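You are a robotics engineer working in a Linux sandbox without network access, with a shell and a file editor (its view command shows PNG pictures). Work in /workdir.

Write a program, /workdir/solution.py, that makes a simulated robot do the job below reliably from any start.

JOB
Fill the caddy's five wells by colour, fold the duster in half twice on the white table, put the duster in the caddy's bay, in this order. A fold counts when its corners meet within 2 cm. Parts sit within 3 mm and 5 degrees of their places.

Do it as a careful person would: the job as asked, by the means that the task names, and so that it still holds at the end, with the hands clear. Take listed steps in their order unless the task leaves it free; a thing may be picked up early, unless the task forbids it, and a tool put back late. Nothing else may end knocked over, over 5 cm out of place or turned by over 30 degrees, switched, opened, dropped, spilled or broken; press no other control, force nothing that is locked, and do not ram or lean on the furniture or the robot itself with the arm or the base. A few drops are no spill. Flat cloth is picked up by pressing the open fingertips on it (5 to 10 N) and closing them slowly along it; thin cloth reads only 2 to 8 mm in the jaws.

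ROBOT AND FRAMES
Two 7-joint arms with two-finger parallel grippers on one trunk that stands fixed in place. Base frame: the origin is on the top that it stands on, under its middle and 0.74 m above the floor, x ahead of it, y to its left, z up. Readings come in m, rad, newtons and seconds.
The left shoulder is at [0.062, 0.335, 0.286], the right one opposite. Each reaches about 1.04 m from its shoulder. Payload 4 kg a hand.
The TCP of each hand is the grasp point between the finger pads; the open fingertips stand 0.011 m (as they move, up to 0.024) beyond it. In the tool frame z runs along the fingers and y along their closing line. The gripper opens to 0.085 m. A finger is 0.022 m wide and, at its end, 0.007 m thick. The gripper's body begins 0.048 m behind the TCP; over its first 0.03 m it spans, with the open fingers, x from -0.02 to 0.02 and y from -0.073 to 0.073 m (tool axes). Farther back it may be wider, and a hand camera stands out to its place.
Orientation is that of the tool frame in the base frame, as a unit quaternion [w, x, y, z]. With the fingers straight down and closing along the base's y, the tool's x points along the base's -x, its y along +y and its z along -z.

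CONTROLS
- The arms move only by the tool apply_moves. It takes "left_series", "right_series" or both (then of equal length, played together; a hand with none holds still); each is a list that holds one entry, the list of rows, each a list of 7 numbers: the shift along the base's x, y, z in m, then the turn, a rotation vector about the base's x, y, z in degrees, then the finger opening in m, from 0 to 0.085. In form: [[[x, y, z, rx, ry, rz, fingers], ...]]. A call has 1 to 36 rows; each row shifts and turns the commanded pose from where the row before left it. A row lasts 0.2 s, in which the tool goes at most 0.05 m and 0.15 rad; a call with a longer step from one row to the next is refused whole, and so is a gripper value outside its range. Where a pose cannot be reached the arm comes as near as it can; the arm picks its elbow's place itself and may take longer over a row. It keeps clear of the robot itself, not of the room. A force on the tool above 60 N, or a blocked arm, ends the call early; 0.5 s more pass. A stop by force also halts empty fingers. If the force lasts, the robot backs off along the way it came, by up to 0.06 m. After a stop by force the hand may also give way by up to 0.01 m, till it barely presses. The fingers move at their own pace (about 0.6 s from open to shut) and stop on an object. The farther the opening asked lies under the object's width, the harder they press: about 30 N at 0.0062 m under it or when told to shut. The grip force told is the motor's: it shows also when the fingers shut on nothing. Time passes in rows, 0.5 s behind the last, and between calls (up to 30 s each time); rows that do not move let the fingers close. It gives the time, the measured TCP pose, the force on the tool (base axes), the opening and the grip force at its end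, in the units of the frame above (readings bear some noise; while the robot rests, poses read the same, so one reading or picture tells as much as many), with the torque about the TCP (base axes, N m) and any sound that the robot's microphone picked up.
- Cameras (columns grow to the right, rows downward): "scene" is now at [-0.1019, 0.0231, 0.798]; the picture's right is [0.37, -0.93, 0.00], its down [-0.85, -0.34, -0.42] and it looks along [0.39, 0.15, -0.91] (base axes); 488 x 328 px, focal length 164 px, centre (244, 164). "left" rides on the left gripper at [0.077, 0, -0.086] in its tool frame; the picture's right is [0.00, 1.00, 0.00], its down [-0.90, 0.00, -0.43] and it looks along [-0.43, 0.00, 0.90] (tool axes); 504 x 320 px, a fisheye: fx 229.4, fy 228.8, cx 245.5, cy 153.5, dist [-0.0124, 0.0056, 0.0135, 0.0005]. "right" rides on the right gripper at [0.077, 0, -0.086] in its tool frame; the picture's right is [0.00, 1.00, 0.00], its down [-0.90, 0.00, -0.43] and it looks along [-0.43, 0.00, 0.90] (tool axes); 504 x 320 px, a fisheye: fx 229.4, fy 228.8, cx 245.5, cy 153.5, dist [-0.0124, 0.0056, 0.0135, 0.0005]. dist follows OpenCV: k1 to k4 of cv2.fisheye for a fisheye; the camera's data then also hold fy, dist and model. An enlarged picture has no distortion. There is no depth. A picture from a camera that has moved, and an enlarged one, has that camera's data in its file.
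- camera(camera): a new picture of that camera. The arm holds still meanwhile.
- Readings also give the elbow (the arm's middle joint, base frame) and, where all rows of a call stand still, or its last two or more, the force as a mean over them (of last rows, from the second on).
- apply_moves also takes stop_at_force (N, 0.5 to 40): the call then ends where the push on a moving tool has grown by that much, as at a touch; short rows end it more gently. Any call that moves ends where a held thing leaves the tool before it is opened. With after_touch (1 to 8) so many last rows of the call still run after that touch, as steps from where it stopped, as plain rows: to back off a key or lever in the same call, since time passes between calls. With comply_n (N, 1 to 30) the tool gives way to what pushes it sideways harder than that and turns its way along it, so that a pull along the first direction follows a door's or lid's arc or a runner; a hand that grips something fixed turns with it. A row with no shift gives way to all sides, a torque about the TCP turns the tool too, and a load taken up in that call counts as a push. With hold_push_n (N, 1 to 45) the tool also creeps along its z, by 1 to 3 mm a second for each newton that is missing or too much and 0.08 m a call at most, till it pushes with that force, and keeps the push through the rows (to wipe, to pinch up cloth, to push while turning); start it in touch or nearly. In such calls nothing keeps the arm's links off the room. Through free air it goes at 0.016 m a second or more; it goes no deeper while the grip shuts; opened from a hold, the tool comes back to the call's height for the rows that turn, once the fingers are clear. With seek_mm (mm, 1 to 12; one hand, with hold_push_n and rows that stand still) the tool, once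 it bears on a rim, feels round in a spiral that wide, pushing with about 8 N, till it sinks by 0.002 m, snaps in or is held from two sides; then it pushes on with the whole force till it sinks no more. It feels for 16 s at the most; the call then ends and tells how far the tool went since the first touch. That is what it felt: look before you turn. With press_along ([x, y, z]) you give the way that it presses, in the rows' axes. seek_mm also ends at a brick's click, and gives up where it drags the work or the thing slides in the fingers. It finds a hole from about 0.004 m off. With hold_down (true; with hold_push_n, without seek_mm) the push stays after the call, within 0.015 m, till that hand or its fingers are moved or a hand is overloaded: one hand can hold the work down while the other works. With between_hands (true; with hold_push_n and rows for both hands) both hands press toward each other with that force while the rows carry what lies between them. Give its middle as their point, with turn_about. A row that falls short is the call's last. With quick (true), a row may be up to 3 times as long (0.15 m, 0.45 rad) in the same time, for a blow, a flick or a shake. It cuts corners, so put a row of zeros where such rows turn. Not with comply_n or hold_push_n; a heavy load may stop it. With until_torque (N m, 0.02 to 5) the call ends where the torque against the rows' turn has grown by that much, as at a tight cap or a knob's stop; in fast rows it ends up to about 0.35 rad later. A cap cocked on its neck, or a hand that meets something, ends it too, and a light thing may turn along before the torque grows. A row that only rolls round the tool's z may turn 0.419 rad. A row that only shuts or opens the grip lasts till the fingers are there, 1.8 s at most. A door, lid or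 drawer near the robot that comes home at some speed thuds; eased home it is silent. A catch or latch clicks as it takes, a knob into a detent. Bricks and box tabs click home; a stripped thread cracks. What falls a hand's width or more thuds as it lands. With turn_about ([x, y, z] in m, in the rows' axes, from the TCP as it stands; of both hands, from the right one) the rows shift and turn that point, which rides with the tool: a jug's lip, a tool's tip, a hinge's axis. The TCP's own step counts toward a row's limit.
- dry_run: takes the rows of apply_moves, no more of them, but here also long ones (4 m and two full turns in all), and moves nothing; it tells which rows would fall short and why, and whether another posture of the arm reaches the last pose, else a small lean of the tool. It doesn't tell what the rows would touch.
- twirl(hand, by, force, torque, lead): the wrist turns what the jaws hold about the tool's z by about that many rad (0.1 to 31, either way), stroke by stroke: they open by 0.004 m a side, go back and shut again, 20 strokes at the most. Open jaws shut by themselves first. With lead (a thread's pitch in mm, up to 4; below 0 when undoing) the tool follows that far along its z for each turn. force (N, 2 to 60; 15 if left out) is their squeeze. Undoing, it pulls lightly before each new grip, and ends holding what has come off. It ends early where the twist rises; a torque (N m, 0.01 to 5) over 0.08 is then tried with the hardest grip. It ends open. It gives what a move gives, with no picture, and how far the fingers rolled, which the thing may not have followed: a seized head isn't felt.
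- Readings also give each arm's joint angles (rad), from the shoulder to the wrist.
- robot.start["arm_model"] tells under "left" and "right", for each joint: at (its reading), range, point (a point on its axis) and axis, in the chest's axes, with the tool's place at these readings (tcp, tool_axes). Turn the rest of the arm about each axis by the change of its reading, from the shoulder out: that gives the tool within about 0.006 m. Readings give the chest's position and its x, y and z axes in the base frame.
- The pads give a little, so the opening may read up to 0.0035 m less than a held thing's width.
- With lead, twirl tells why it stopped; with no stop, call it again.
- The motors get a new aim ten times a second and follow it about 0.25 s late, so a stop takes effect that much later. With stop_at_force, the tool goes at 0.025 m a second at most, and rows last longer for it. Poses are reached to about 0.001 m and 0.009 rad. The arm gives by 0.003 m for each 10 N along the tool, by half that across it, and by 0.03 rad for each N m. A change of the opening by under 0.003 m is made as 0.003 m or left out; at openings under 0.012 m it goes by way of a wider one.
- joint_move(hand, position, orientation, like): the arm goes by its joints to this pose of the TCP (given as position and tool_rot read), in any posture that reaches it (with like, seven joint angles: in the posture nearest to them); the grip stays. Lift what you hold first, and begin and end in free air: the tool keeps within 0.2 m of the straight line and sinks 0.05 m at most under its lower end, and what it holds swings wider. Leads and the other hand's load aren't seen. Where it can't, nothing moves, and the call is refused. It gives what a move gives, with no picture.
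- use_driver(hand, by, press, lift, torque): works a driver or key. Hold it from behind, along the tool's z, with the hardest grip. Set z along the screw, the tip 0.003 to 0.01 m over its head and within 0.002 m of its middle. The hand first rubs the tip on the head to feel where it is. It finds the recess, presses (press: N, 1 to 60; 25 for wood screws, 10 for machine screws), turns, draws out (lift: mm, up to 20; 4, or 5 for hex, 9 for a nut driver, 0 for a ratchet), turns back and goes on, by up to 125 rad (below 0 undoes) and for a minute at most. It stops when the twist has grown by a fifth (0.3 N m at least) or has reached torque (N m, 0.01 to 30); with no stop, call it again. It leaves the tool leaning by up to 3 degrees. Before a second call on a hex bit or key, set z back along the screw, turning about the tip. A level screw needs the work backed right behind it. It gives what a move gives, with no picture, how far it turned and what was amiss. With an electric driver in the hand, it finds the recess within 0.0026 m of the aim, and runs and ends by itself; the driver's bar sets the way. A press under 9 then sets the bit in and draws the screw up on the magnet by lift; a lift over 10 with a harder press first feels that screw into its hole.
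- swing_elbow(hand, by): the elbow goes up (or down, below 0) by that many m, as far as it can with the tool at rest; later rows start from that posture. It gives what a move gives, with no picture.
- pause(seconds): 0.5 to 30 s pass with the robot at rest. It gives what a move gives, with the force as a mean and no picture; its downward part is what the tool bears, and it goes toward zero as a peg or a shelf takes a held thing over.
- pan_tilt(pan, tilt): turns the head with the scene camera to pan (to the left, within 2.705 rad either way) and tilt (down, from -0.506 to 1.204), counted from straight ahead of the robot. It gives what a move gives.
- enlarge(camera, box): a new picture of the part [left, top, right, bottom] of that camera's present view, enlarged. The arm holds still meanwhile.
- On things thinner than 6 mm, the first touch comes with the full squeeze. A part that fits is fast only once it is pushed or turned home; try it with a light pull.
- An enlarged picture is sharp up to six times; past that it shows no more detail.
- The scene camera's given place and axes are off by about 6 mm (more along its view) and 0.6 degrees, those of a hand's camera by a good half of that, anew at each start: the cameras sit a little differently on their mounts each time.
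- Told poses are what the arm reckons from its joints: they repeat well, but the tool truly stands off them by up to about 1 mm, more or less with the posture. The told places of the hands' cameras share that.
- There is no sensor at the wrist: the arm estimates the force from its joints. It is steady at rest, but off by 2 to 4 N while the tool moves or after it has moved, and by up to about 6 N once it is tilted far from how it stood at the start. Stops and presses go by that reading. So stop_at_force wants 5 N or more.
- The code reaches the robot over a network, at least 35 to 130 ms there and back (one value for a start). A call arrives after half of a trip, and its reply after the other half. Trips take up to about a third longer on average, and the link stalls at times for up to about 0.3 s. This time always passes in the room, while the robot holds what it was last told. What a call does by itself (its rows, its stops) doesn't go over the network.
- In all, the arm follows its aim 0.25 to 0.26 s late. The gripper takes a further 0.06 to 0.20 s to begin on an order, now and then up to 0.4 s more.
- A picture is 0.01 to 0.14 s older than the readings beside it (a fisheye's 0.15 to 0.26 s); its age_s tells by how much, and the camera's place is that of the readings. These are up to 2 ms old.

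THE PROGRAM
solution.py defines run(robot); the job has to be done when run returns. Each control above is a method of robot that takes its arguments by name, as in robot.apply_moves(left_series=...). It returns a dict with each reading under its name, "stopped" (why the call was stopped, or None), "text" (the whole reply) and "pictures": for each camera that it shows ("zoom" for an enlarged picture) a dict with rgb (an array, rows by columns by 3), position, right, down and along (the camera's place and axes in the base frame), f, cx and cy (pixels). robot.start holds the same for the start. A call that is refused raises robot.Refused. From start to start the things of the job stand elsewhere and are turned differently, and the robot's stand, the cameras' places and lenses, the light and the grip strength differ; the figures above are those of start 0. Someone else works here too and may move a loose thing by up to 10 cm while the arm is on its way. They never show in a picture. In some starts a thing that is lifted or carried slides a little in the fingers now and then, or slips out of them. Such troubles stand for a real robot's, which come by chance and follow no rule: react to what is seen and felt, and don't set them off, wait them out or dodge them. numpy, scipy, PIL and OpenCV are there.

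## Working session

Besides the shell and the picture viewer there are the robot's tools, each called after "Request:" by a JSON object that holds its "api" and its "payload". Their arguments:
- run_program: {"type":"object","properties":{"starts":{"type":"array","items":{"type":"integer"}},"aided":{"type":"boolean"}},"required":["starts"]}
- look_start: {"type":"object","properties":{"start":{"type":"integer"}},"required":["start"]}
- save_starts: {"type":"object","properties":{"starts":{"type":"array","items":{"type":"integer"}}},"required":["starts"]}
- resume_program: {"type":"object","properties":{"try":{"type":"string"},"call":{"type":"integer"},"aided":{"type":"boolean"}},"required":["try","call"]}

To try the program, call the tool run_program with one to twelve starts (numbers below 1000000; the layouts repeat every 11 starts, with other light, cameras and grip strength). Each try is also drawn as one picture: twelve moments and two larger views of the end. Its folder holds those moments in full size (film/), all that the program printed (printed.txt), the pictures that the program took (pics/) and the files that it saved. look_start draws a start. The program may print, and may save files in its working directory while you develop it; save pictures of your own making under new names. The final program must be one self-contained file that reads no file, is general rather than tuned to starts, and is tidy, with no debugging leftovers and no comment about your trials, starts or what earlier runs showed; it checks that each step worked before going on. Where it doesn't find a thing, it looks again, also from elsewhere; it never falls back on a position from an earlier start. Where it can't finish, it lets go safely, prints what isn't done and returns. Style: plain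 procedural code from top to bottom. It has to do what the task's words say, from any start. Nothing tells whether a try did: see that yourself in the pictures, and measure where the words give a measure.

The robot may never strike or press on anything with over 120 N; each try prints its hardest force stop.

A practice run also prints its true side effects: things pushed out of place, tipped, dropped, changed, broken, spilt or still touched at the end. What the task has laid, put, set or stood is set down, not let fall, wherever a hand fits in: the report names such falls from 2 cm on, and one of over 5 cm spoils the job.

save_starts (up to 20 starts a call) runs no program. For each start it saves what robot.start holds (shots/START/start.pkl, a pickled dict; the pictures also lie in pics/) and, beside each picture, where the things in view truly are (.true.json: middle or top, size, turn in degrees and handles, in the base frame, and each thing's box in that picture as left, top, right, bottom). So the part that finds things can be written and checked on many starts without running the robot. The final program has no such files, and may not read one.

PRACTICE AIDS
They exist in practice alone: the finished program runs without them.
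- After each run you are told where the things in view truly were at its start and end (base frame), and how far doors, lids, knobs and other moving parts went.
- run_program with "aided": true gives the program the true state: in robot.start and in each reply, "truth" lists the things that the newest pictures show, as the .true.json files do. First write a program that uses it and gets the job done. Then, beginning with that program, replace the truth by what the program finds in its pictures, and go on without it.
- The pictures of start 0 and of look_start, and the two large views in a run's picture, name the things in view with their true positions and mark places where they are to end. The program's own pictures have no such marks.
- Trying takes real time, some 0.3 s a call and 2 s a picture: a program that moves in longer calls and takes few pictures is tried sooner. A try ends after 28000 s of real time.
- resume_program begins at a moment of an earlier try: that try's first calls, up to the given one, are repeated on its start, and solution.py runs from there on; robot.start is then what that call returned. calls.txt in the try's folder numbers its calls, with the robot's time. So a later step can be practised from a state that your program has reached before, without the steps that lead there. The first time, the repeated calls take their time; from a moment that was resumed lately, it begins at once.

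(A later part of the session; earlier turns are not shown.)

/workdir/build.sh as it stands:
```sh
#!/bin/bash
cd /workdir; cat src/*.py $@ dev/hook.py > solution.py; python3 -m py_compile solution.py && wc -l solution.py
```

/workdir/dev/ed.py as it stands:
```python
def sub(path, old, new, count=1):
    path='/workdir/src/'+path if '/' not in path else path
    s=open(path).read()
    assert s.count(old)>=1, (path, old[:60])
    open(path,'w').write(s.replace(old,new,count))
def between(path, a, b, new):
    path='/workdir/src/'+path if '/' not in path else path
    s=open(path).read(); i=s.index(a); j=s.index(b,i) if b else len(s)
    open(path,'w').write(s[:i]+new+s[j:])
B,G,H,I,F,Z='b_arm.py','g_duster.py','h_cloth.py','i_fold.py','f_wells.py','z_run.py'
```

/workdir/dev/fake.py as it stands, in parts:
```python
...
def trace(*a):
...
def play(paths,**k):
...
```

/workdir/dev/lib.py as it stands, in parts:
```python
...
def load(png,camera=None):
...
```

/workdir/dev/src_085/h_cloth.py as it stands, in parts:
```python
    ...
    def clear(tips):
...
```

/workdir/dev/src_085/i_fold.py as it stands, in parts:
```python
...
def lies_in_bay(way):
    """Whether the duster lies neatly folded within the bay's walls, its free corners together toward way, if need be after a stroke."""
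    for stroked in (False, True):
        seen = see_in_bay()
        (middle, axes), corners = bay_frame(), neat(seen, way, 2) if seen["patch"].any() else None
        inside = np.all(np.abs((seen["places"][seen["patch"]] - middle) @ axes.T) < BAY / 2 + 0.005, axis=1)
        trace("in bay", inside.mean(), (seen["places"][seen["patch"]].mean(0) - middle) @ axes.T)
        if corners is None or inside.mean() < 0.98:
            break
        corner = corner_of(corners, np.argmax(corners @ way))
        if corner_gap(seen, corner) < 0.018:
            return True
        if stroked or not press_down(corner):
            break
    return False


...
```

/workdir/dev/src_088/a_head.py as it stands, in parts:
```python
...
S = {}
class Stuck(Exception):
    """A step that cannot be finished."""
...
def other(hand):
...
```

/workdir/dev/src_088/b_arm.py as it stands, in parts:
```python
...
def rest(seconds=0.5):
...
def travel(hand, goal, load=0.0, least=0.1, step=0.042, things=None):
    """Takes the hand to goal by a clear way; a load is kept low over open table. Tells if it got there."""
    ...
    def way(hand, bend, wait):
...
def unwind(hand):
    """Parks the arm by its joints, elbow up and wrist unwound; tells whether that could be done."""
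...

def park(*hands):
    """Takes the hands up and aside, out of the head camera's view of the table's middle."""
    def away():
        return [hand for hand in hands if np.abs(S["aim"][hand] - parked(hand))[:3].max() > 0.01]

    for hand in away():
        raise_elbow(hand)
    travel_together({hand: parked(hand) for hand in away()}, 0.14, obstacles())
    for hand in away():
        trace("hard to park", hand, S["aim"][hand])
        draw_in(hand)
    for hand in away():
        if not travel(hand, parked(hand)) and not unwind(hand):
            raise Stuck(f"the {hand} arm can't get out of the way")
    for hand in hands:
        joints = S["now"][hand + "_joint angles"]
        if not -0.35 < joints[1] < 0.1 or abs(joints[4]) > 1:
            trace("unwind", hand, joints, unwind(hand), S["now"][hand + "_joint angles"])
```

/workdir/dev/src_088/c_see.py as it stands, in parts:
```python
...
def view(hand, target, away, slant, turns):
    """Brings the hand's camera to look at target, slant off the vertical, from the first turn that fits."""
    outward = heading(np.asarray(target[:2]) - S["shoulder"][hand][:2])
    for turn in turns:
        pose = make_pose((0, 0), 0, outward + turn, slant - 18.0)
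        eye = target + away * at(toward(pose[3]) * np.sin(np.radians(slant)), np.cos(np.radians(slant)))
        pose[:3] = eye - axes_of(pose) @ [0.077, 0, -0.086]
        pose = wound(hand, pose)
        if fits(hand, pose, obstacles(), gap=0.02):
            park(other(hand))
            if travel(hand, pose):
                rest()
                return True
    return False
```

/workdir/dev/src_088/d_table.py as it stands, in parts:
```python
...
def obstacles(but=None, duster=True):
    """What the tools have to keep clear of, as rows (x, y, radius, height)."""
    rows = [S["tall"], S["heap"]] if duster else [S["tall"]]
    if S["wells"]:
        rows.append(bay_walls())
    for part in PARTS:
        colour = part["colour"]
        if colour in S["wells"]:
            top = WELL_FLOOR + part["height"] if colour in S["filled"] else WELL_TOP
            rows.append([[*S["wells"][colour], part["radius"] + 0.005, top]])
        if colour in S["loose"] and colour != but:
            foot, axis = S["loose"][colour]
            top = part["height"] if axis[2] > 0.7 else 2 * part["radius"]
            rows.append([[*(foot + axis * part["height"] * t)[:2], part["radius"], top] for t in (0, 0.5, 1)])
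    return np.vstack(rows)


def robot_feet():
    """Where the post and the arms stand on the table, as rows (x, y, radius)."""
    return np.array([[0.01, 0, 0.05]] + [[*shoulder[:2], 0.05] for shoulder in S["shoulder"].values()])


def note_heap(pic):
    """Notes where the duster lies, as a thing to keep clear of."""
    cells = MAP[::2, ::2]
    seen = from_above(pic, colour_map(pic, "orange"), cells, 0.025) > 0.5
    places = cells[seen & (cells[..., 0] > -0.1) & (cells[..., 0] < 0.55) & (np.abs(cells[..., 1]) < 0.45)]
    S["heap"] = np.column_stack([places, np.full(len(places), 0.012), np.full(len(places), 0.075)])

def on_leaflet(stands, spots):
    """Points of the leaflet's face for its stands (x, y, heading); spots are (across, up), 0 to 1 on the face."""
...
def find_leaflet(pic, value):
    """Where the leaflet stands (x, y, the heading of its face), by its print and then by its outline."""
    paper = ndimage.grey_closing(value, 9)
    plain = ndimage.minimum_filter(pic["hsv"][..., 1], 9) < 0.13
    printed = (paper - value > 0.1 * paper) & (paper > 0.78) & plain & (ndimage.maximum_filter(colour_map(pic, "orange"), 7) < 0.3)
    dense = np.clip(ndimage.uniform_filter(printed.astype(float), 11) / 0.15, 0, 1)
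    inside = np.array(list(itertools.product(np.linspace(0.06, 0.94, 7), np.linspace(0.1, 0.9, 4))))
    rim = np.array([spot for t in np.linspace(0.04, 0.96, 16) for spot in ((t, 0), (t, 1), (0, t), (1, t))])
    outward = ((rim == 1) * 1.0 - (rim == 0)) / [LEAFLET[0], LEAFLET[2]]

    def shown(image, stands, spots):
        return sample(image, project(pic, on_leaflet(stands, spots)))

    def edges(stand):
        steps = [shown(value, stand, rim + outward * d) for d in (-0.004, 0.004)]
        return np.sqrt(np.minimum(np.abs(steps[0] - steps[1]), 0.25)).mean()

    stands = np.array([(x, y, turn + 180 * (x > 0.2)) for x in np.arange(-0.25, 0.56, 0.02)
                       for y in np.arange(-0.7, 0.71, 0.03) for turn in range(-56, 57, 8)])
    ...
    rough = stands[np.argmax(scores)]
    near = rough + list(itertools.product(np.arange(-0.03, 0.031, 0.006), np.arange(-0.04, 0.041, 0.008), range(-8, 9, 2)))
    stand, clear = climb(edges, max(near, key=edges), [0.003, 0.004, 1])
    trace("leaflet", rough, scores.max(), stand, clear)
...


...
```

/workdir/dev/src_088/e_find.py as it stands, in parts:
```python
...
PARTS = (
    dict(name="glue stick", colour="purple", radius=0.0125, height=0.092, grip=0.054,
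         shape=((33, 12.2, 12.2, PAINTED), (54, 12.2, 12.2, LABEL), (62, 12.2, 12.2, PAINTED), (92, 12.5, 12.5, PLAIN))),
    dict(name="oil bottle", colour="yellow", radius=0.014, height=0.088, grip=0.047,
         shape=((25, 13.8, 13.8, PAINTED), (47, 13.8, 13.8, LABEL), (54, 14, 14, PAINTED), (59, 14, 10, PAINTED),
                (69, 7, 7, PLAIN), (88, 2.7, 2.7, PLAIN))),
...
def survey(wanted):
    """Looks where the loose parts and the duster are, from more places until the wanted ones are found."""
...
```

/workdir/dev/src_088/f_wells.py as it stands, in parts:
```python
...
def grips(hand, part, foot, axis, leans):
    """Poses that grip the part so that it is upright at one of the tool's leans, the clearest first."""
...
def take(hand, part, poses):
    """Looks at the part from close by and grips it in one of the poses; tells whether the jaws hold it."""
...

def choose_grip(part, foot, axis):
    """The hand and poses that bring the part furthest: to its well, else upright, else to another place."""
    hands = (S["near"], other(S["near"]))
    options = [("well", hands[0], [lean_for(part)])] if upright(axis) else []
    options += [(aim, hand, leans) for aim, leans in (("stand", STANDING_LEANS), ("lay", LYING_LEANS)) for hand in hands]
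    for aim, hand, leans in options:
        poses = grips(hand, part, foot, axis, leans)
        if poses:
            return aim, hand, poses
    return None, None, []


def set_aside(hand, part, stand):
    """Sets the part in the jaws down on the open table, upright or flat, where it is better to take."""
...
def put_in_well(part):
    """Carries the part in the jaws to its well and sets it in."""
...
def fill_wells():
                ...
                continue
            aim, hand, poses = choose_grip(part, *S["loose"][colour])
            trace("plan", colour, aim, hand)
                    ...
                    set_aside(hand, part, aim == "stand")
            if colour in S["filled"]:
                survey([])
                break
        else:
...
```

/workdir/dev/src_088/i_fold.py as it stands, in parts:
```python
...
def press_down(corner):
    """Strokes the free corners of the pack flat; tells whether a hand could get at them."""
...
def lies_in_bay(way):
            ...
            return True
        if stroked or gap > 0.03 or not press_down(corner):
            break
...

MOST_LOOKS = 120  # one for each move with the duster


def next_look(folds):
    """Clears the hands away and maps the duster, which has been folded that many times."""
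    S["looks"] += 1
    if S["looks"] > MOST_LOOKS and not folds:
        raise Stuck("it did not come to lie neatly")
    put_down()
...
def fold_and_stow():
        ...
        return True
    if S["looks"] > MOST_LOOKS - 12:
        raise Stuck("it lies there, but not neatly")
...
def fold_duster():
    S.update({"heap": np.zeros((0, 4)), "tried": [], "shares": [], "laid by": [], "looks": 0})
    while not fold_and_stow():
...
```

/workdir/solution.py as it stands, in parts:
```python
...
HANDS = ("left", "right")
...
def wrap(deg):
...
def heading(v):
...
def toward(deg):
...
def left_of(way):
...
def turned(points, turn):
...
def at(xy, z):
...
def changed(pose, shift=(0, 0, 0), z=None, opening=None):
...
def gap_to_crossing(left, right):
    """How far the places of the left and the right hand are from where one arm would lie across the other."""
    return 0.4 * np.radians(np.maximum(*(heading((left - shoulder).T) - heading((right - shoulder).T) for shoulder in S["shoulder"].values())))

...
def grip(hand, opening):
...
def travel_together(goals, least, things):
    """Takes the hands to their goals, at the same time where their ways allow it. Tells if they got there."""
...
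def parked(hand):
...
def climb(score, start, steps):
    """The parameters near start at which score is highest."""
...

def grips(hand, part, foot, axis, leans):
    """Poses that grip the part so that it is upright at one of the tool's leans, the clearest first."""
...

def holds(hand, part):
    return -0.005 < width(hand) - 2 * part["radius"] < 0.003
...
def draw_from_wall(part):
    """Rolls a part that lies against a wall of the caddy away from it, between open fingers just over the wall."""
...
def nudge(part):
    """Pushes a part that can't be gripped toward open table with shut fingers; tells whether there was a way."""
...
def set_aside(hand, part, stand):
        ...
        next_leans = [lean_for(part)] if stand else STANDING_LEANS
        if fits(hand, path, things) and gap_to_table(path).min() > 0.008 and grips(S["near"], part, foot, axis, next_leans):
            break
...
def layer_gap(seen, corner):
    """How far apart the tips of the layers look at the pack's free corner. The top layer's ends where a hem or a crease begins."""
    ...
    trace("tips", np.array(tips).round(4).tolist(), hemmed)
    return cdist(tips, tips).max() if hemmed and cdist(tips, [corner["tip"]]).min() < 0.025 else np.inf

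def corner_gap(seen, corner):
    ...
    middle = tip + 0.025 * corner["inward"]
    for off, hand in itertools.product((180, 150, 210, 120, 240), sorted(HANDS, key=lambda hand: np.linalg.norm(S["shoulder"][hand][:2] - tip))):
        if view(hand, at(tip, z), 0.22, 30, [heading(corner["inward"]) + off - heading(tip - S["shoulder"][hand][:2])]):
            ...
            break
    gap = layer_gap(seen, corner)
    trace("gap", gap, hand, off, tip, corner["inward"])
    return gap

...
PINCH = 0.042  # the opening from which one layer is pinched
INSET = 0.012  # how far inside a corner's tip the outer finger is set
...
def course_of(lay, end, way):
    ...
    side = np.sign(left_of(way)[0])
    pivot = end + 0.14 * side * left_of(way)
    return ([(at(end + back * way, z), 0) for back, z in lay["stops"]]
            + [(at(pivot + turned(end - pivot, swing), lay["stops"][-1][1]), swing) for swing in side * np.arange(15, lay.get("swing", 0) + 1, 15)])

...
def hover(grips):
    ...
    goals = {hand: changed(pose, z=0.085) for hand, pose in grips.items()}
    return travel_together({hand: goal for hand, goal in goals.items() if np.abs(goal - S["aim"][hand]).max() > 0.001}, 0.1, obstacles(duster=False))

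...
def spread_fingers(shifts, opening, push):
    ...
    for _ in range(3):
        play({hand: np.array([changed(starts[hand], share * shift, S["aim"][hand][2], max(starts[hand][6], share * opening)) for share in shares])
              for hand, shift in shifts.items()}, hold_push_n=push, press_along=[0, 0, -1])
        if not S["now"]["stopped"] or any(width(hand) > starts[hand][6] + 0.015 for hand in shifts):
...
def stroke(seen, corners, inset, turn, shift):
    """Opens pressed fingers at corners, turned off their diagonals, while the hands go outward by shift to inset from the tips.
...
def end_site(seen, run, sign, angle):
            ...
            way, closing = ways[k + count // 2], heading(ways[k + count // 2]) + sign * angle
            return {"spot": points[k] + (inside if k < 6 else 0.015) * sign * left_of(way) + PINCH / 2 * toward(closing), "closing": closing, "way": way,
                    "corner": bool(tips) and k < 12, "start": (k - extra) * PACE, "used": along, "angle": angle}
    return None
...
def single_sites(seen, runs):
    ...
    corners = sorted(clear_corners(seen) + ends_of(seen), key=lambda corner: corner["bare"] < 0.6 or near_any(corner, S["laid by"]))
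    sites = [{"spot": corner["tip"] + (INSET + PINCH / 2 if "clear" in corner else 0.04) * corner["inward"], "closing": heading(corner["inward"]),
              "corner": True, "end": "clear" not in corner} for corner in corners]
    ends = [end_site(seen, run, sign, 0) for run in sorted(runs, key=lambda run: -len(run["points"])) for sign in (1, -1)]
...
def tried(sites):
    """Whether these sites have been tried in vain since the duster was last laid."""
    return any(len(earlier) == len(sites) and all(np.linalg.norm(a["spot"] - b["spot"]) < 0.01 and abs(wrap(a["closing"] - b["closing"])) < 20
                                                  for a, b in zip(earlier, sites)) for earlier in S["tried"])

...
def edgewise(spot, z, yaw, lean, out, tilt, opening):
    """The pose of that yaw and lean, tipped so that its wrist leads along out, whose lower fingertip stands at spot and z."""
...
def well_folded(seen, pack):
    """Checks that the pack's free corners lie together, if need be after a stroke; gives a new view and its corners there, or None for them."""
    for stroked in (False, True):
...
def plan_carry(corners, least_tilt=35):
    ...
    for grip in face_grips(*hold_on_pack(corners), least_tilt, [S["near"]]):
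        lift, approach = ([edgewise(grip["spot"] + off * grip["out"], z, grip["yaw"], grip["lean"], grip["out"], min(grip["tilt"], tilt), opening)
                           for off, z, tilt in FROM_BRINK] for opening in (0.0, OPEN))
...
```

```bash
cd /workdir; cat > dev/p89.py <<'E'
exec(open('/workdir/dev/ed.py').read())
sub(B,'''def park(*hands):
    """Takes the hands up and aside, out of the head camera's view of the table's middle."""''','''def park(*hands, drift=0.85):
    """Takes the hands up and aside, out of the head camera's view. An arm whose third joint has drifted farther than drift is unwound."""''')
sub(B,'''        if not -0.35 < joints[1] < 0.1 or abs(joints[4]) > 1:
            trace("unwind", hand, joints, unwind(hand), S["now"][hand + "_joint angles"])''','''        if not -0.35 < joints[1] < 0.1 or abs(joints[2]) > drift or abs(joints[4]) > 1:
            unwind(hand)
            trace("unwind", hand, joints, S["now"][hand + "_joint angles"])''')
sub(I,'''    park(other(hand))
    if not (travel(hand, way[0])''','''    park(other(hand))
    park(hand, drift=0.2)
    if not (travel(hand, way[0])''')
sub(I,'''        if stroked or gap > 0.03 or not press_down(corner):''','''        if stroked or not press_down(corner):''')
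sub(I,'''MOST_LOOKS = 120  # one for each move with the duster
''','''PATIENCE = 4700  # the time in seconds after which the duster is not spread anew
''')
sub(I,'''    S["looks"] += 1
    if S["looks"] > MOST_LOOKS and not folds:
''','''    if S["now"]["time_s"] > PATIENCE and not folds:
''')
sub(I,'''    if S["looks"] > MOST_LOOKS - 12:''','''    if S["now"]["time_s"] > PATIENCE - 400:''')
sub(I,''', "laid by": [], "looks": 0})''',''', "laid by": []})''')
sub(F,'''def choose_grip(part, foot, axis):
    """The hand and poses that bring the part furthest: to its well, else upright, else to another place."""
    hands = (S["near"], other(S["near"]))
''','''def choose_grip(part, foot, axis, failures):
    """The hand and poses that bring the part furthest: to its well, else upright, else to another place.

    What has failed twice where the part now is, going by the failures (aim, hand, foot), is left out.
    """
    hands = (S["near"], other(S["near"]))
    failed = collections.Counter((aim, hand) for aim, hand, place in failures if np.linalg.norm(place - foot) < 0.02)
''')
sub(F,'''        poses = grips(hand, part, foot, axis, leans)
        if poses:
            return aim''','''        poses = grips(hand, part, foot, axis, leans) if failed[aim, hand] < 2 else []
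        if poses:
            return aim''')
sub(F,'''        colour = part["colour"]
        for attempt in range(24):''','''        colour, failures = part["colour"], []
        for attempt in range(30):''')
between(F,'''            aim, hand, poses = choose_grip(part, *S["loose"][colour])''','''            if colour in S["filled"]:
                survey([])''','''            foot, axis = S["loose"][colour]
            aim, hand, poses = choose_grip(part, foot, axis, failures)
            trace("plan", colour, aim, hand)
            if aim is None:
                shifts = (nudge, draw_from_wall) if attempt % 3 == 2 else (draw_from_wall, nudge)
                if not any(shift(part) for shift in shifts) and not failures:
                    raise Stuck(f"the {part['name']} can't be gripped where it is")
                failures.clear()
                continue
            park(other(hand))
            if not take(hand, part, poses):
                failures.append((aim, hand, foot))
            elif aim == "well":
                put_in_well(part)
            else:
                set_aside(hand, part, aim == "stand")
''')
E
python3 dev/p89.py; ./build.sh; cat dev/fake.py; grep -h "END wall" runs/08[678]*/log.txt
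```

```text
3040 solution.py
__name__='x'
exec(open('/workdir/dev/tv.py').read())
import time
np.set_printoptions(precision=3,suppress=True,linewidth=200)
def trace(*a):
    if a[0] not in('pinched',): print('   ',*a)
def in_reach(p): return True
def play(paths,**k):
    for h,p in paths.items():
        rows=np.array(rows_of(S['aim'][h],p)); assert np.linalg.norm(rows[:,:3],axis=1).max()<0.05 and np.linalg.norm(rows[:,3:6],axis=1).max()<8.6,rows
        S['aim'][h]=p[-1].copy()
    return True
def rest(*a): pass
def unmoved(s): return True
def raise_elbow(h): pass
def width(h): return 0.0035
def peek(*a): pass
def follow_caddy(p): return False
def look(h,pts=None): return None
def state(d):
    S.clear(); S.update(pickle.load(open('/workdir/runs/'+d+'/wells.pkl','rb'))); S.update({"heap": np.zeros((0, 4)), "tried": [], "shares": [], "laid by": [], "touch-ups": 0,'variant':1}); S['now']['stopped']=None
    S["edges"] = [(np.array([S["edge"]-0.22, 0.45]), -90),(np.array([-0.09,-0.18]),0),(np.array([S["edge"]-0.22, 0.45]), -90)] if S["wall"] else [(np.array([S["edge"], 0.0]), 180)]*2+[(np.array([S["edge"]-0.22, -0.5 if S["edge"]<0.46 else -0.4]), 90)]
    for h in HANDS: S['aim'][h]=parked(h)
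def rect(back_mid,way,length,depth):
    half=length/2*left_of(way); return back_mid+np.array([-half,half,half-depth*way,-half-depth*way])
def glance(*a): pass
def side_peek(): pass
def dragged(c,o): return c
[4 621s] END wall 776.8511 cpu 1.5146
[76 759s] END wall 230.4024 cpu 8.7634
[547 981s] END wall 1713.2348 cpu 49.0396
[784 1234s] END wall 1792.4299 cpu 50.1001
[1002 2029s] END wall 3284.0861 cpu 196.5022
[1010 1974s] END wall 3003.3912 cpu 133.5636
[938 1804s] END wall 2735.1646 cpu 102.2875
[439 523s] END wall 512.6844 cpu 19.9951
[989 1978s] END wall 3260.5869 cpu 158.9608
[1016 1954s] END wall 3342.7593 cpu 105.0704
[479 797s] END wall 1183.3756 cpu 40.9365
[464 800s] END wall 1259.4312 cpu 46.8501
[964 2002s] END wall 3085.7222 cpu 143.18
[925 1972s] END wall 3054.6467 cpu 144.3649
```

```bash
cd /workdir; cat > dev/j5.py <<'E'
import glob,re,numpy as np,os,ast
for d in sorted(glob.glob('/workdir/runs/08[4-8]_start*')):
    if not os.path.exists(d+'/log.txt'): continue
    L=open(d+'/log.txt').read().split('\n')
    def tr(l):
        m=re.search(r'TRUE (\d+) (\w+) (\[\[.*?\]\]).*dist (\[.*\])',l); return int(m[1]),m[2],np.array(ast.literal_eval(m[3])),ast.literal_eval(m[4])
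    for i,l in enumerate(L):
        if '] second ' in l:
            before=tr([x for x in L[:i] if 'TRUE' in x][-1]); rest=L[i+1:]
            stop=next((k for k,x in enumerate(rest) if 'round 0' in x or 'fold 1' in x),len(rest)); rest=rest[:stop]
            T=[tr(x) for x in rest if 'TRUE' in x]
            if len(T)<2 or any('short' in x for x in rest[:5]): continue
            gaps=[x.split()[3] for x in rest if '] gap ' in x]
            carried=any('fold 3' in x for x in rest)
            lastT=T[-2] if stop<len(L[i+1:]) else T[-1]
            print(d[-11:],'before',before[3][:2],'mid s%d'%T[0][0],T[0][3][:2],'pack s%d'%T[1][0],T[1][3],'gaps',gaps,'carried' if carried else '','last',lastT[3][-1], 'END' if stop==len(L[i+1:]) else '')
E
python3 dev/j5.py
```

```text
084_start55 before [9, 25] mid s30 [24, 62] pack s31 [9, 16, 18, 24, 24, 28] gaps ['0.0117', '0.029', '0.0262'] carried last 26 
084_start58 before [16, 29] mid s24 [16, 48] pack s25 [7, 15, 16, 17, 24, 27] gaps ['inf']  last 27 
084_start59 before [2, 6] mid s14 [6, 11] pack s15 [4, 6, 8, 10, 11, 12] gaps ['0.0161', '0.0115', '0.0163', '0.0122'] carried last 16 END
084_start60 before [1, 8] mid s24 [1, 35] pack s25 [3, 10, 10, 11, 11, 13] gaps ['0.0137', '0.0179', '0.0153'] carried last 12 END
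084_start62 before [4, 6] mid s16 [6, 13] pack s17 [5, 5, 8, 9, 11, 11] gaps ['0.0134', '0.0147', '0.0877'] carried last 29 
084_start63 before [7, 12] mid s24 [7, 21] pack s25 [5, 7, 8, 9, 10, 14] gaps ['0.0221', '0.0142', '0.0375'] carried last 32 
084_start64 before [9, 21] mid s35 [9, 25] pack s36 [5, 11, 13, 17, 22, 23] gaps []  last 23 
085_start71 before [7, 13] mid s27 [7, 36] pack s28 [5, 6, 8, 20, 22, 24] gaps ['0.0206', '0.0124', '0.0278'] carried last 200 
085_start71 before [9, 17] mid s62 [10, 20] pack s63 [4, 4, 4, 10, 11, 13] gaps ['0.0141'] carried last 18 
085_start72 before [5, 6] mid s24 [5, 14] pack s25 [5, 8, 10, 17, 18, 18] gaps ['0.0214', '0.0145', '0.0238', '0.0163'] carried last 21 END
085_start74 before [9, 28] mid s21 [14, 27] pack s22 [11, 13, 13, 17, 17, 25] gaps []  last 25 
085_start74 before [5, 17] mid s56 [5, 9] pack s57 [4, 10, 10, 11, 11, 13] gaps ['0.0142', '0.0355'] carried last 62 
085_start75 before [5, 12] mid s20 [5, 15] pack s21 [5, 6, 7, 9, 11, 13] gaps ['0.0139', '0.0311', '0.0264'] carried last 22 
085_start75 before [8, 10] mid s53 [8, 10] pack s54 [8, 8, 10, 11, 13, 15] gaps ['0.0159'] carried last 14 
085_start75 before [16, 25] mid s84 [16, 30] pack s85 [12, 14, 17, 17, 23, 27] gaps ['0.0238', 'inf']  last 27 
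085_start77 before [6, 29] mid s19 [6, 29] pack s20 [5, 11, 13, 23, 28, 28] gaps ['0.0304', 'inf']  last 24 
085_start77 before [1, 3] mid s44 [1, 62] pack s45 [2, 18, 20, 26, 26, 32] gaps []  last 32 
085_start77 before [10, 14] mid s70 [14, 41] pack s71 [11, 13, 14, 14, 15, 16] gaps ['0.0184', 'inf']  last 14 
085_start78 before [9, 22] mid s24 [9, 29] pack s25 [9, 10, 12, 17, 26, 26] gaps ['0.0284', '0.0234']  last 23 
085_start78 before [3, 16] mid s44 [16, 27] pack s45 [5, 5, 7, 8, 9, 12] gaps ['0.0083', '0.0191', '0.0127'] carried last 9 END
085_start79 before [8, 17] mid s21 [7, 21] pack s22 [2, 6, 8, 13, 14, 15] gaps ['0.02', 'inf']  last 8 
085_start80 before [16, 16] mid s25 [11, 16] pack s26 [3, 9, 10, 12, 13, 14] gaps ['0.0114', '0.0244', '0.0202'] carried last 15 
085_start85 before [4, 13] mid s21 [4, 17] pack s22 [4, 5, 6, 6, 7, 8] gaps ['0.0095', 'inf', '0.0074'] carried last 55 END
88_start101 before [8, 8] mid s22 [8, 11] pack s23 [6, 11, 12, 12, 13, 17] gaps ['0.0168', '0.0212', '0.0128'] carried last 12 END
088_start88 before [11, 17] mid s27 [10, 19] pack s28 [3, 6, 6, 16, 17, 19] gaps ['0.0145', '0.0173'] carried last 19 END
088_start90 before [4, 7] mid s18 [6, 7] pack s19 [5, 7, 9, 10, 12, 14] gaps ['0.012', 'inf'] carried last 19 
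088_start91 before [3, 12] mid s62 [3, 17] pack s63 [3, 3, 5, 20, 21, 21] gaps ['0.0171', '0.0145'] carried last 17 END
088_start95 before [4, 4] mid s24 [3, 25] pack s25 [4, 5, 6, 7, 7, 10] gaps ['0.0094', '0.0141'] carried last 9 END
088_start96 before [12, 12] mid s22 [12, 42] pack s23 [9, 12, 18, 37, 39, 40] gaps ['0.0195', '0.0165'] carried last 44 END
```

```bash
cd /workdir; grep -B1 "gap inf" runs/08[4-8]*/log.txt | grep -v "^--" | cut -c1-190; python3 dev/mp.py 4 366 084_start55:30-32 085_start77:44-45 085_start71:27-29 084_start58:24-26 085_start77:70
```

```text
runs/084_start58/log.txt-[682 1211s] tips [[0.4288, -0.2236], [0.441, -0.2094], [0.439, -0.2044]] False
runs/084_start58/log.txt:[682 1211s] gap inf right 180 [ 0.4382 -0.2052] [-0.6851 -0.7285]
runs/085_start75/log.txt-[1023 1888s] tips [[0.4907, -0.0803], [0.4895, -0.0787], [0.4755, -0.0617]] True
runs/085_start75/log.txt:[1023 1888s] gap inf right 180 [ 0.4465 -0.0954] [-0.6392 -0.7691]
runs/085_start77/log.txt-[403 657s] tips [[0.4528, -0.1691], [0.4762, -0.173], [0.4762, -0.173]] True
runs/085_start77/log.txt:[403 657s] gap inf right 180 [ 0.445  -0.2144] [-0.7109 -0.7033]
runs/085_start77/log.txt-[1000 1911s] tips [[0.4769, -0.1753], [0.479, -0.167], [0.479, -0.167]] True
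runs/085_start77/log.txt:[1000 1911s] gap inf right 180 [ 0.4483 -0.207 ] [-0.6937 -0.7202]
runs/085_start79/log.txt-[460 823s] tips [[0.3132, 0.1365], [0.3059, 0.1344], [0.3089, 0.1334]] True
runs/085_start79/log.txt:[460 823s] gap inf left 180 [0.341  0.1599] [0.7169 0.6971]
runs/085_start85/log.txt-[670 1058s] tips [[0.1463, -0.6223], [0.1676, -0.6535], [0.1686, -0.6525]] False
runs/085_start85/log.txt:[670 1058s] gap inf right 180 [ 0.1659 -0.6493] [-0.7752  0.6317]
runs/088_start90/log.txt-[461 802s] tips [[0.1372, -0.6359], [0.1323, -0.6613], [0.1523, -0.6343]] True
runs/088_start90/log.txt:[461 802s] gap inf right 180 [ 0.1598 -0.6591] [-0.702   0.7122]
```

View /workdir/pics/m.png

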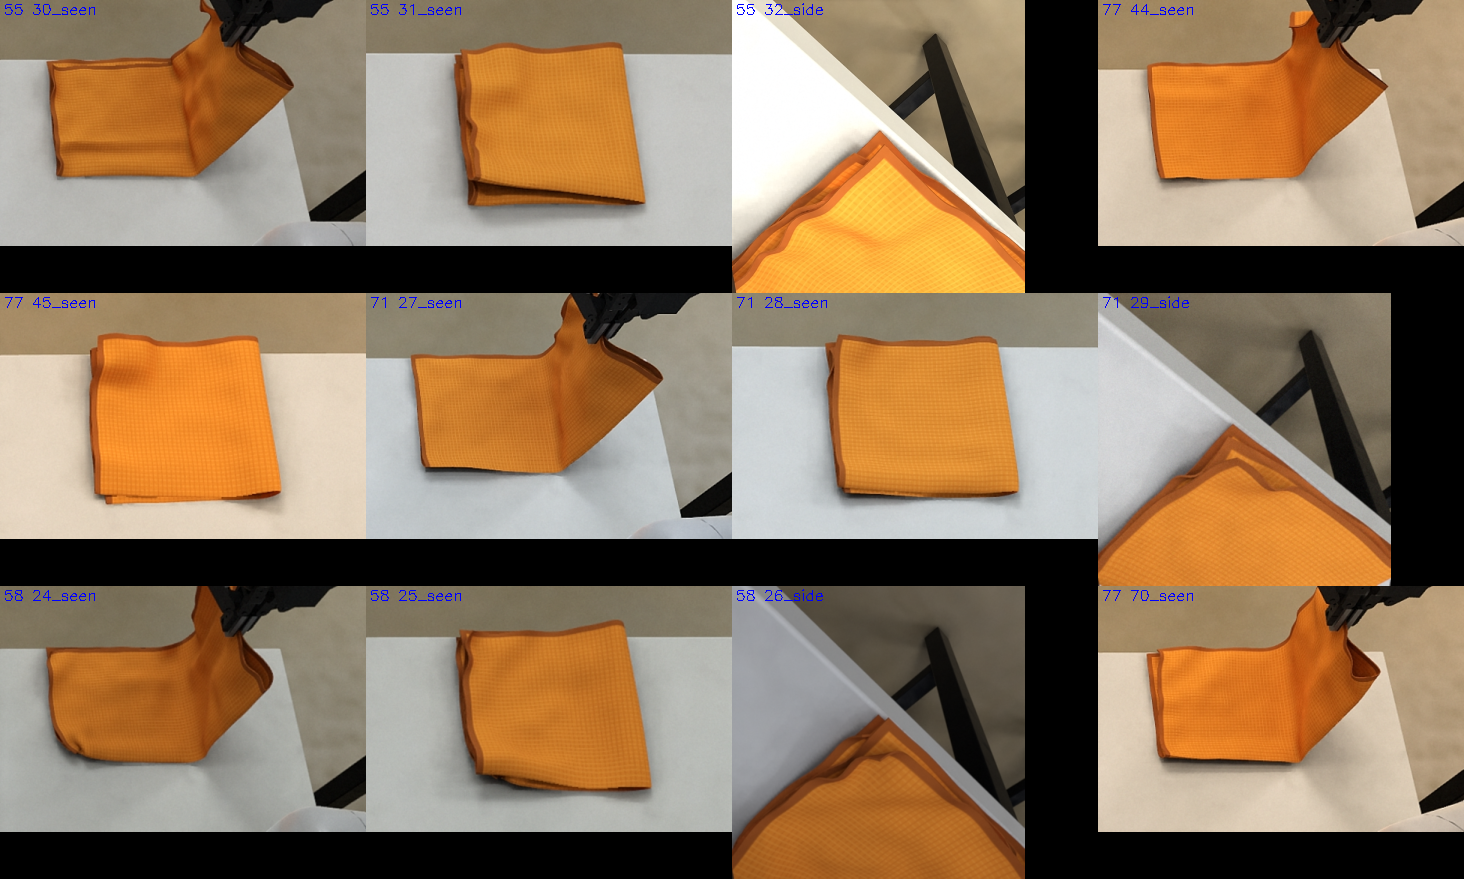

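```bash
cd /workdir; cat > dev/p90.py <<'E'
exec(open('/workdir/dev/ed.py').read())
sub(I,'''        if stroked or not press_down(corner):''','''        if stroked or gap > 0.04 or not press_down(corner):''')
sub(G,'''    return cdist(tips, tips).max() if hemmed and cdist(tips, [corner["tip"]]).min() < 0.025 else np.inf''','''    gap, astray = cdist(tips, tips).max(), cdist(tips, [corner["tip"]]).min()
    return max(gap, astray if astray > 0.025 else 0) if hemmed else np.inf''')
sub(I,'PATIENCE = 4700','PATIENCE = 5000')
E
python3 dev/p90.py; cp -r src dev/src_089_traced
cat > dev/strip.py <<'E'
import ast,glob
for f in sorted(glob.glob('/workdir/src/*.py')):
    s=open(f).read(); drop=set()
    for n in ast.walk(ast.parse(s)):
        if isinstance(n,ast.Expr) and isinstance(n.value,ast.Call) and getattr(n.value.func,'id','') in('trace','dump','peek','glance'):
            drop|=set(range(n.lineno,n.end_lineno+1))
    open(f,'w').write('\n'.join(l for k,l in enumerate(s.split('\n'),1) if k not in drop))
E
python3 dev/strip.py; cat src/*.py > solution.py; python3 -m py_compile solution.py
cat > dev/lint.py <<'E'
import ast,re,builtins,collections
s=open('/workdir/solution.py').read(); t=ast.parse(s)
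top={}
for n in t.body:
    if isinstance(n,(ast.FunctionDef,ast.ClassDef)): top[n.name]=n
    elif isinstance(n,ast.Assign):
        for x in ast.walk(n):
            if isinstance(x,ast.Name) and isinstance(x.ctx,ast.Store): top[x.id]=n
    elif isinstance(n,(ast.Import,ast.ImportFrom)):
        for a in n.names: top[a.asname or a.name]=n
loads=collections.Counter(x.id for x in ast.walk(t) if isinstance(x,ast.Name) and isinstance(x.ctx,ast.Load))
print('unused top',[k for k in top if not loads[k]])
for n in t.body:
    if isinstance(n,ast.FunctionDef):
        st={x.id for x in ast.walk(n) if isinstance(x,ast.Name) and isinstance(x.ctx,ast.Store)}|{x.arg for x in ast.walk(n) if isinstance(x,ast.arg)}|{x.name for x in ast.walk(n) if isinstance(x,(ast.FunctionDef,ast.ExceptHandler)) and x is not n and x.name}
        ld={x.id for x in ast.walk(n) if isinstance(x,ast.Name) and isinstance(x.ctx,ast.Load)}
        if st-ld-{'_'}: print(n.name,'unused',st-ld-{'_'})
        und=ld-st-set(top)-set(dir(builtins))
        if und: print(n.name,'UNDEFINED',und)
        sh=st&set(top)
        if sh: print(n.name,'shadows',sh)
keys=collections.Counter(re.findall(r'"([a-z_ ]+)"',s)); print([k for k,c in keys.items() if c==1 and not re.search(r'\b'+k+'=',s)])
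print('long',[(k,len(l)) for k,l in enumerate(s.split('\n'),1) if len(l)>140])
E
python3 dev/lint.py; wc -l solution.py; grep -n '"angle"\|"end"\|"turn"\|"leaflet"\|"meet"\|"cost"' solution.py | cut -c1-170
```

```text
unused top []
paced shadows {'effort'}
route shadows {'run'}
travel_together shadows {'bend'}
find_leaflet unused {'clear'}
find_row shadows {'spread'}
refit_held shadows {'slide', 'moved'}
follow_caddy shadows {'moved'}
find_corners shadows {'spread'}
hem_runs shadows {'run'}
pinch_choices shadows {'grips', 'pinch'}
carried shadows {'grips'}
spanned shadows {'grips'}
plan_lay shadows {'grips'}
hover shadows {'grips'}
touch shadows {'grips'}
come_down shadows {'grips'}
shut_on_cloth shadows {'grips'}
pinch shadows {'grips'}
effort shadows {'grips'}
uncurl shadows {'grips'}
stretch shadows {'grips'}
kite_headings shadows {'grips'}
end_site shadows {'run'}
hem_holds shadows {'run', 'holds'}
corner_holds shadows {'holds'}
rim_holds shadows {'holds', 'rays'}
single_sites shadows {'run'}
lay_by shadows {'grips'}
spread shadows {'holds'}
plan_first_fold unused {'grips'}
plan_first_fold shadows {'grips'}
curled shadows {'grips'}
take_by_faces shadows {'grip'}
over_the_fold shadows {'grip'}
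plan_second_fold shadows {'grip'}
second_fold shadows {'grip'}
plan_carry shadows {'grip'}
carry_to_bay shadows {'grip'}
take_at_brink shadows {'grip'}
['_tool_rot', '_series', 'fall short', 'text', '_width', '_elbow', 'down', 'along', 'dist', 'cx', 'cy', 'zoom', 'initial_simplex', 'xatol', 'fatol', ' if keys else ', 'glue stick', 'oil bottle', 'nozzle tube', 'paste bottle', 'grease pot', 'lay', 'seek_mm', 'the duster was not found on the table', 'nearest', 'left the tool', 'it did not come to lie neatly', 'arm_model', 'point', 'chest position']
long [(208, 143), (1812, 145), (1945, 148), (1993, 149), (2053, 146), (2255, 153), (2332, 146), (2347, 142), (2602, 144), (2649, 146)]
2880 solution.py
748:    S["wall"], S["leaflet"] = wall, find_leaflet(pic, pic["hsv"][..., 2] / white)
749:    if S["leaflet"] is not None:
752:        rows += [[x, y, 0.006, min(z + 0.02, 0.275)] for x, y, z in on_leaflet(S["leaflet"], spots)[0]]
1671:    return {"tip": tip, "meet": meet, "inward": inward, "lies": lies}
1683:    slant = (corner["meet"] - eye[:2]) / eye[2]
1684:    outline = (outline_of(seen)[0] - corner["meet"]) @ ways.T if seen["patch"].any() else np.zeros((0, 2))
1981:                return {"grips": grips, "stops": stops, "way": turned(way, course[-1][1]), "turn": turn + course[-1][1], "cost": cost}
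2256:                    "corner": bool(tips) and k < 12, "start": (k - extra) * PACE, "used": along, "angle": angle}
2269:            merit = length + sum(0.08 * site["corner"] - 0.0003 * abs(site["angle"] - 45 * site["corner"]) for site in (a, b))
2285:                      "corner": True, "twist": twist, "angle": "C"} for corner, twist in zip(pair, twists)]
2333:              "corner": True, "end": "clear" not in corner} for corner in corners]
2430:            return min(plans, key=lambda plan: plan["cost"])
2446:            high += [dict(corner, tip=corner["meet"])] * int(shift @ slant / (slant @ slant) > 0.0095)
2494:                yield {"hand": hand, "spot": spot, "out": out, "turn": turn, "yaw": yaw, "lean": lean, "tilt": tilt,
2538:    near, far = corners[[2, 3]][::1 - 2 * grip["end"]]
2653:                and way_into_bay(lift[-1], CORNER_BITE + DRAWN_IN, grip["turn"])):
2678:        before, (way, stops) = bay_frame()[0], way_into_bay(S["aim"][hand], bite, grip["turn"]) or (None, None)
```

```bash
cd /workdir; cat > dev/p91.py <<'E'
exec(open('/workdir/dev/ed.py').read())
import re
D,E_='d_table.py','e_find.py'
sub(D,'stand, clear = climb(edges,','stand, _ = climb(edges,')
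sub(D,'''    S["wall"], S["leaflet"] = wall, find_leaflet(pic, pic["hsv"][..., 2] / white)
    if S["leaflet"] is not None:''','''    S["wall"], leaflet = wall, find_leaflet(pic, pic["hsv"][..., 2] / white)
    if leaflet is not None:''')
sub(D,'on_leaflet(S["leaflet"], spots)','on_leaflet(leaflet, spots)')
sub(H,''', "turn": turn + course[-1][1], "cost": cost}''',''', "cost": cost}''')
sub(I,''', "twist": twist, "angle": "C"}''',''', "twist": twist}''')
sub(I,'''    sites = [{"spot": corner["tip"] + (INSET + PINCH / 2 if "clear" in corner else 0.04) * corner["inward"], "closing": heading(corner["inward"]),
              "corner": True, "end": "clear" not in corner} for corner in corners]''','''    sites = [{"spot": corner["tip"] + (INSET + PINCH / 2 if "clear" in corner else 0.04) * corner["inward"],
              "closing": heading(corner["inward"]), "corner": True} for corner in corners]''')
# names that hid functions
sub(F,'def grips(hand, part','def part_grips(hand, part')
sub(F,'poses = grips(hand, part','poses = part_grips(hand, part')
sub(F,'and grips(S["near"], part','and part_grips(S["near"], part')
sub(F,'def holds(hand, part)','def holds_part(hand, part)')
s=open('/workdir/src/'+F).read(); open('/workdir/src/'+F,'w').write(re.sub(r'\bholds\(hand, part\)','holds_part(hand, part)',s))
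for f in (B,F,H,I,Z):
    s=open('/workdir/src/'+f).read(); open('/workdir/src/'+f,'w').write(re.sub(r'(?<![\w"])grip\(hand,','set_opening(hand,',s))
# long lines
sub(B,'''    return 0.4 * np.radians(np.maximum(*(heading((left - shoulder).T) - heading((right - shoulder).T) for shoulder in S["shoulder"].values())))''',
'''    angles = [heading((left - shoulder).T) - heading((right - shoulder).T) for shoulder in S["shoulder"].values()]
    return 0.4 * np.radians(np.maximum(*angles))''')
sub(B,'''    """Takes the hands up and aside, out of the head camera's view. An arm whose third joint has drifted farther than drift is unwound."""''',
'''    """Takes the hands up and aside, out of the head camera's view, and unwinds an arm whose third joint is off by over drift."""''')
sub(G,'''    for off, hand in itertools.product((180, 150, 210, 120, 240), sorted(HANDS, key=lambda hand: np.linalg.norm(S["shoulder"][hand][:2] - tip))):''',
'''    hands = sorted(HANDS, key=lambda hand: np.linalg.norm(S["shoulder"][hand][:2] - tip))
    for off, hand in itertools.product((180, 150, 210, 120, 240), hands):''')
sub(G,'''    gap = layer_gap(seen, corner)
    return gap
''','''    return layer_gap(seen, corner)
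''')
sub(H,'''            + [(at(pivot + turned(end - pivot, swing), lay["stops"][-1][1]), swing) for swing in side * np.arange(15, lay.get("swing", 0) + 1, 15)])''',
'''            + [(at(pivot + turned(end - pivot, swing), lay["stops"][-1][1]), swing) for swing in swings])''')
sub(H,'''    pivot = end + 0.14 * side * left_of(way)
''','''    pivot, swings = end + 0.14 * side * left_of(way), side * np.arange(15, lay.get("swing", 0) + 1, 15)
''')
sub(H,'''    return travel_together({hand: goal for hand, goal in goals.items() if np.abs(goal - S["aim"][hand]).max() > 0.001}, 0.1, obstacles(duster=False))''',
'''    goals = {hand: goal for hand, goal in goals.items() if np.abs(goal - S["aim"][hand]).max() > 0.001}
    return travel_together(goals, 0.1, obstacles(duster=False))''')
sub(H,'''        play({hand: np.array([changed(starts[hand], share * shift, S["aim"][hand][2], max(starts[hand][6], share * opening)) for share in shares])
              for hand, shift in shifts.items()}, hold_push_n''','''        play({hand: np.array([changed(starts[hand], share * shift, S["aim"][hand][2], max(starts[hand][6], share * opening))
                              for share in shares]) for hand, shift in shifts.items()}, hold_push_n''')
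sub(I,'''            return {"spot": points[k] + (inside if k < 6 else 0.015) * sign * left_of(way) + PINCH / 2 * toward(closing), "closing": closing, "way": way,
                    "corner": bool(tips)''','''            spot = points[k] + (inside if k < 6 else 0.015) * sign * left_of(way) + PINCH / 2 * toward(closing)
            return {"spot": spot, "closing": closing, "way": way,
                    "corner": bool(tips)''')
sub(I,'''    return any(len(earlier) == len(sites) and all(np.linalg.norm(a["spot"] - b["spot"]) < 0.01 and abs(wrap(a["closing"] - b["closing"])) < 20
                                                  for a, b in zip(earlier, sites)) for earlier in S["tried"])''',
'''    def same(a, b):
        return np.linalg.norm(a["spot"] - b["spot"]) < 0.01 and abs(wrap(a["closing"] - b["closing"])) < 20

    return any(len(earlier) == len(sites) and all(map(same, earlier, sites)) for earlier in S["tried"])''')
sub(I,'''    """Checks that the pack's free corners lie together, if need be after a stroke; gives a new view and its corners there, or None for them."""''',
'''    """Checks that the pack's free corners lie together, if need be after a stroke.

    Gives a new view and the pack's corners in it, or None for them.
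    """''')
sub(I,'''        lift, approach = ([edgewise(grip["spot"] + off * grip["out"], z, grip["yaw"], grip["lean"], grip["out"], min(grip["tilt"], tilt), opening)''',
'''        spot, out = grip["spot"], grip["out"]
        lift, approach = ([edgewise(spot + off * out, z, grip["yaw"], grip["lean"], out, min(grip["tilt"], tilt), opening)''')
E
python3 dev/p91.py; cat src/*.py > solution.py; python3 dev/lint.py | grep -v shadows; grep -n "set_opening\|[^_]grip(" solution.py | cut -c1-120; diff <(cat dev/src_089_traced/*.py) solution.py | grep '^<' | grep -v "trace(\|peek(\|glance(\|dump(" | wc -l; cat dev/tv.py | head -20
cat > dev/q7.py <<'E'
exec(open('/workdir/dev/fake.py').read())
S.update(pickle.load(open('/workdir/runs/088_start92/end.pkl','rb'))); S['now']['stopped']=None
def unwind(h): return True
for h in HANDS: S['aim'][h]=parked(h)
part=PARTS[0]; foot,axis=S['loose']['purple']; print(foot,axis)
print(choose_grip(part,foot,axis,[])[:2], choose_grip(part,foot,axis,[('lay','right',foot)]*2)[:2])
_move=move
def move(h,*s,**k): print('move',h,s[-1]); return _move(h,*s)
print('wall',draw_from_wall(part)); 
for h in HANDS: S['aim'][h]=parked(h)
print('nudge',nudge(part))
E
timeout 120 python3 dev/q7.py
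```

```text
unused top []
plan_first_fold unused {'grips'}
['_tool_rot', '_series', 'fall short', 'text', '_width', '_elbow', 'down', 'along', 'dist', 'cx', 'cy', 'zoom', 'initial_simplex', 'xatol', 'fatol', ' if keys else ', 'glue stick', 'oil bottle', 'nozzle tube', 'paste bottle', 'grease pot', 'lay', 'seek_mm', 'the duster was not found on the table', 'nearest', 'left the tool', 'it did not come to lie neatly', 'arm_model', 'point', 'chest position']
long []
354:def set_opening(hand, opening):
1208:        set_opening(hand, pose[6])
1317:    set_opening(hand, 2 * part["radius"] + 0.014)
2225:            set_opening(hand, 0.03)
36
exec(open('/workdir/dev/lib.py').read())
S["edge"]=0.6; S["wall"]=True
def draw(seen,t,cs,label,size=380):
    p=seen['pic']; mid=seen['places'][seen['patch']].mean(0)
    places=square(mid,0.22,0.44/size)
    im=np.dstack([from_above(p,p['balanced'][...,k],places,0.002) for k in range(3)]); im=(np.clip(im,0,1)*255).astype(np.uint8).copy()
    px=lambda q: tuple(int(round(v)) for v in ((np.asarray(q)[:2]-places[0,0])/(0.44/size))[::-1])
    for k,q in enumerate(t.get('own_corners',[])): cv2.circle(im,px(q),6,(0,140,0),1); cv2.putText(im,str(k),(px(q)[0]+6,px(q)[1]+12),0,0.4,(0,120,0),1)
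    for c in cs or []:
        cv2.line(im,px(c['tip']),px(c['tip']+c['inward']*c['depth']),(0,0,255),1); cv2.putText(im,'%d'%(c['clear']*100),px(c['tip']-0.012*c['inward']),0,0.4,(0,0,255),1)
    cv2.putText(im,label,(3,14),0,0.45,(0,0,0),1)
    return im
if __name__=='__main__':
    ims=[]; d=sys.argv[2]
    for k in range(int(sys.argv[3]),int(sys.argv[4])+1):
        p,t=loadpk('/workdir/runs/%s/s%02d.pk'%(d,k))
        spots=MAP[duster_patch(p,MAP,0.002)]
        if len(spots)<50: continue
        seen=map_duster(p,spots,0.002); cs=[c for c in find_corners(seen) if c['clear']>0.6]
        ims.append(draw(seen,t,cs,'%d %.2f'%(k,t.get('lies_open',0))))
[0.171 0.284 0.012] [-0.942 -0.336  0.   ]
('lay', 'right') (None, None)
wall False
move right [  0.128   0.298   0.06  -60.     20.      0.      0.   ]
move right [  0.128   0.298   0.03  -60.     20.      0.      0.   ]
move right [  0.178   0.212   0.03  -60.     20.      0.      0.   ]
move right [  0.178   0.212   0.13  -60.     20.      0.      0.   ]
nudge True
```

```bash
cd /workdir; ls -d dev/src_* | tr '\n' ' '; grep -h "corners\[\[2, 3\]\] +\|ends = " dev/src_0[78]*/i_fold.py | grep "\[\[" | uniq -c; grep -l "0.58 \* corners" dev/src_*/*.py dev/*.py | head; grep -h "corners\[\[2, 3\]\] +" dev/*.py | cut -c1-200; ls runs | sed 's/_start.*//' | uniq -c | tail -14 | tr '\n' ' '
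python3 dev/mp.py 5 300 084_start59:15 084_start60:25 084_start62:17 084_start63:25 085_start71:63 085_start72:25 085_start74:57 085_start75:21,54 085_start78:45 085_start79:22 085_start80:26 085_start85:22 088_start101:23 088_start88:28 088_start90:19 088_start91:63 088_start95:25 085_start77:71 084_start64:36
```

```text
dev/src_065 dev/src_067 dev/src_072 dev/src_074 dev/src_078 dev/src_081 dev/src_083 dev/src_084 dev/src_085 dev/src_085pre dev/src_088 dev/src_089_traced       7     ends = 0.58 * corners[[2, 3]] + 0.42 * corners[[1, 0]]
dev/src_081/i_fold.py
dev/src_083/i_fold.py
dev/src_084/i_fold.py
dev/src_085/i_fold.py
dev/src_085pre/i_fold.py
dev/src_088/i_fold.py
dev/src_089_traced/i_fold.py
      1 075       1 076       1 077       1 078       1 079       1 080       1 081       1 082      12 083      12 084      12 085       1 086       1 087      12 088 
```

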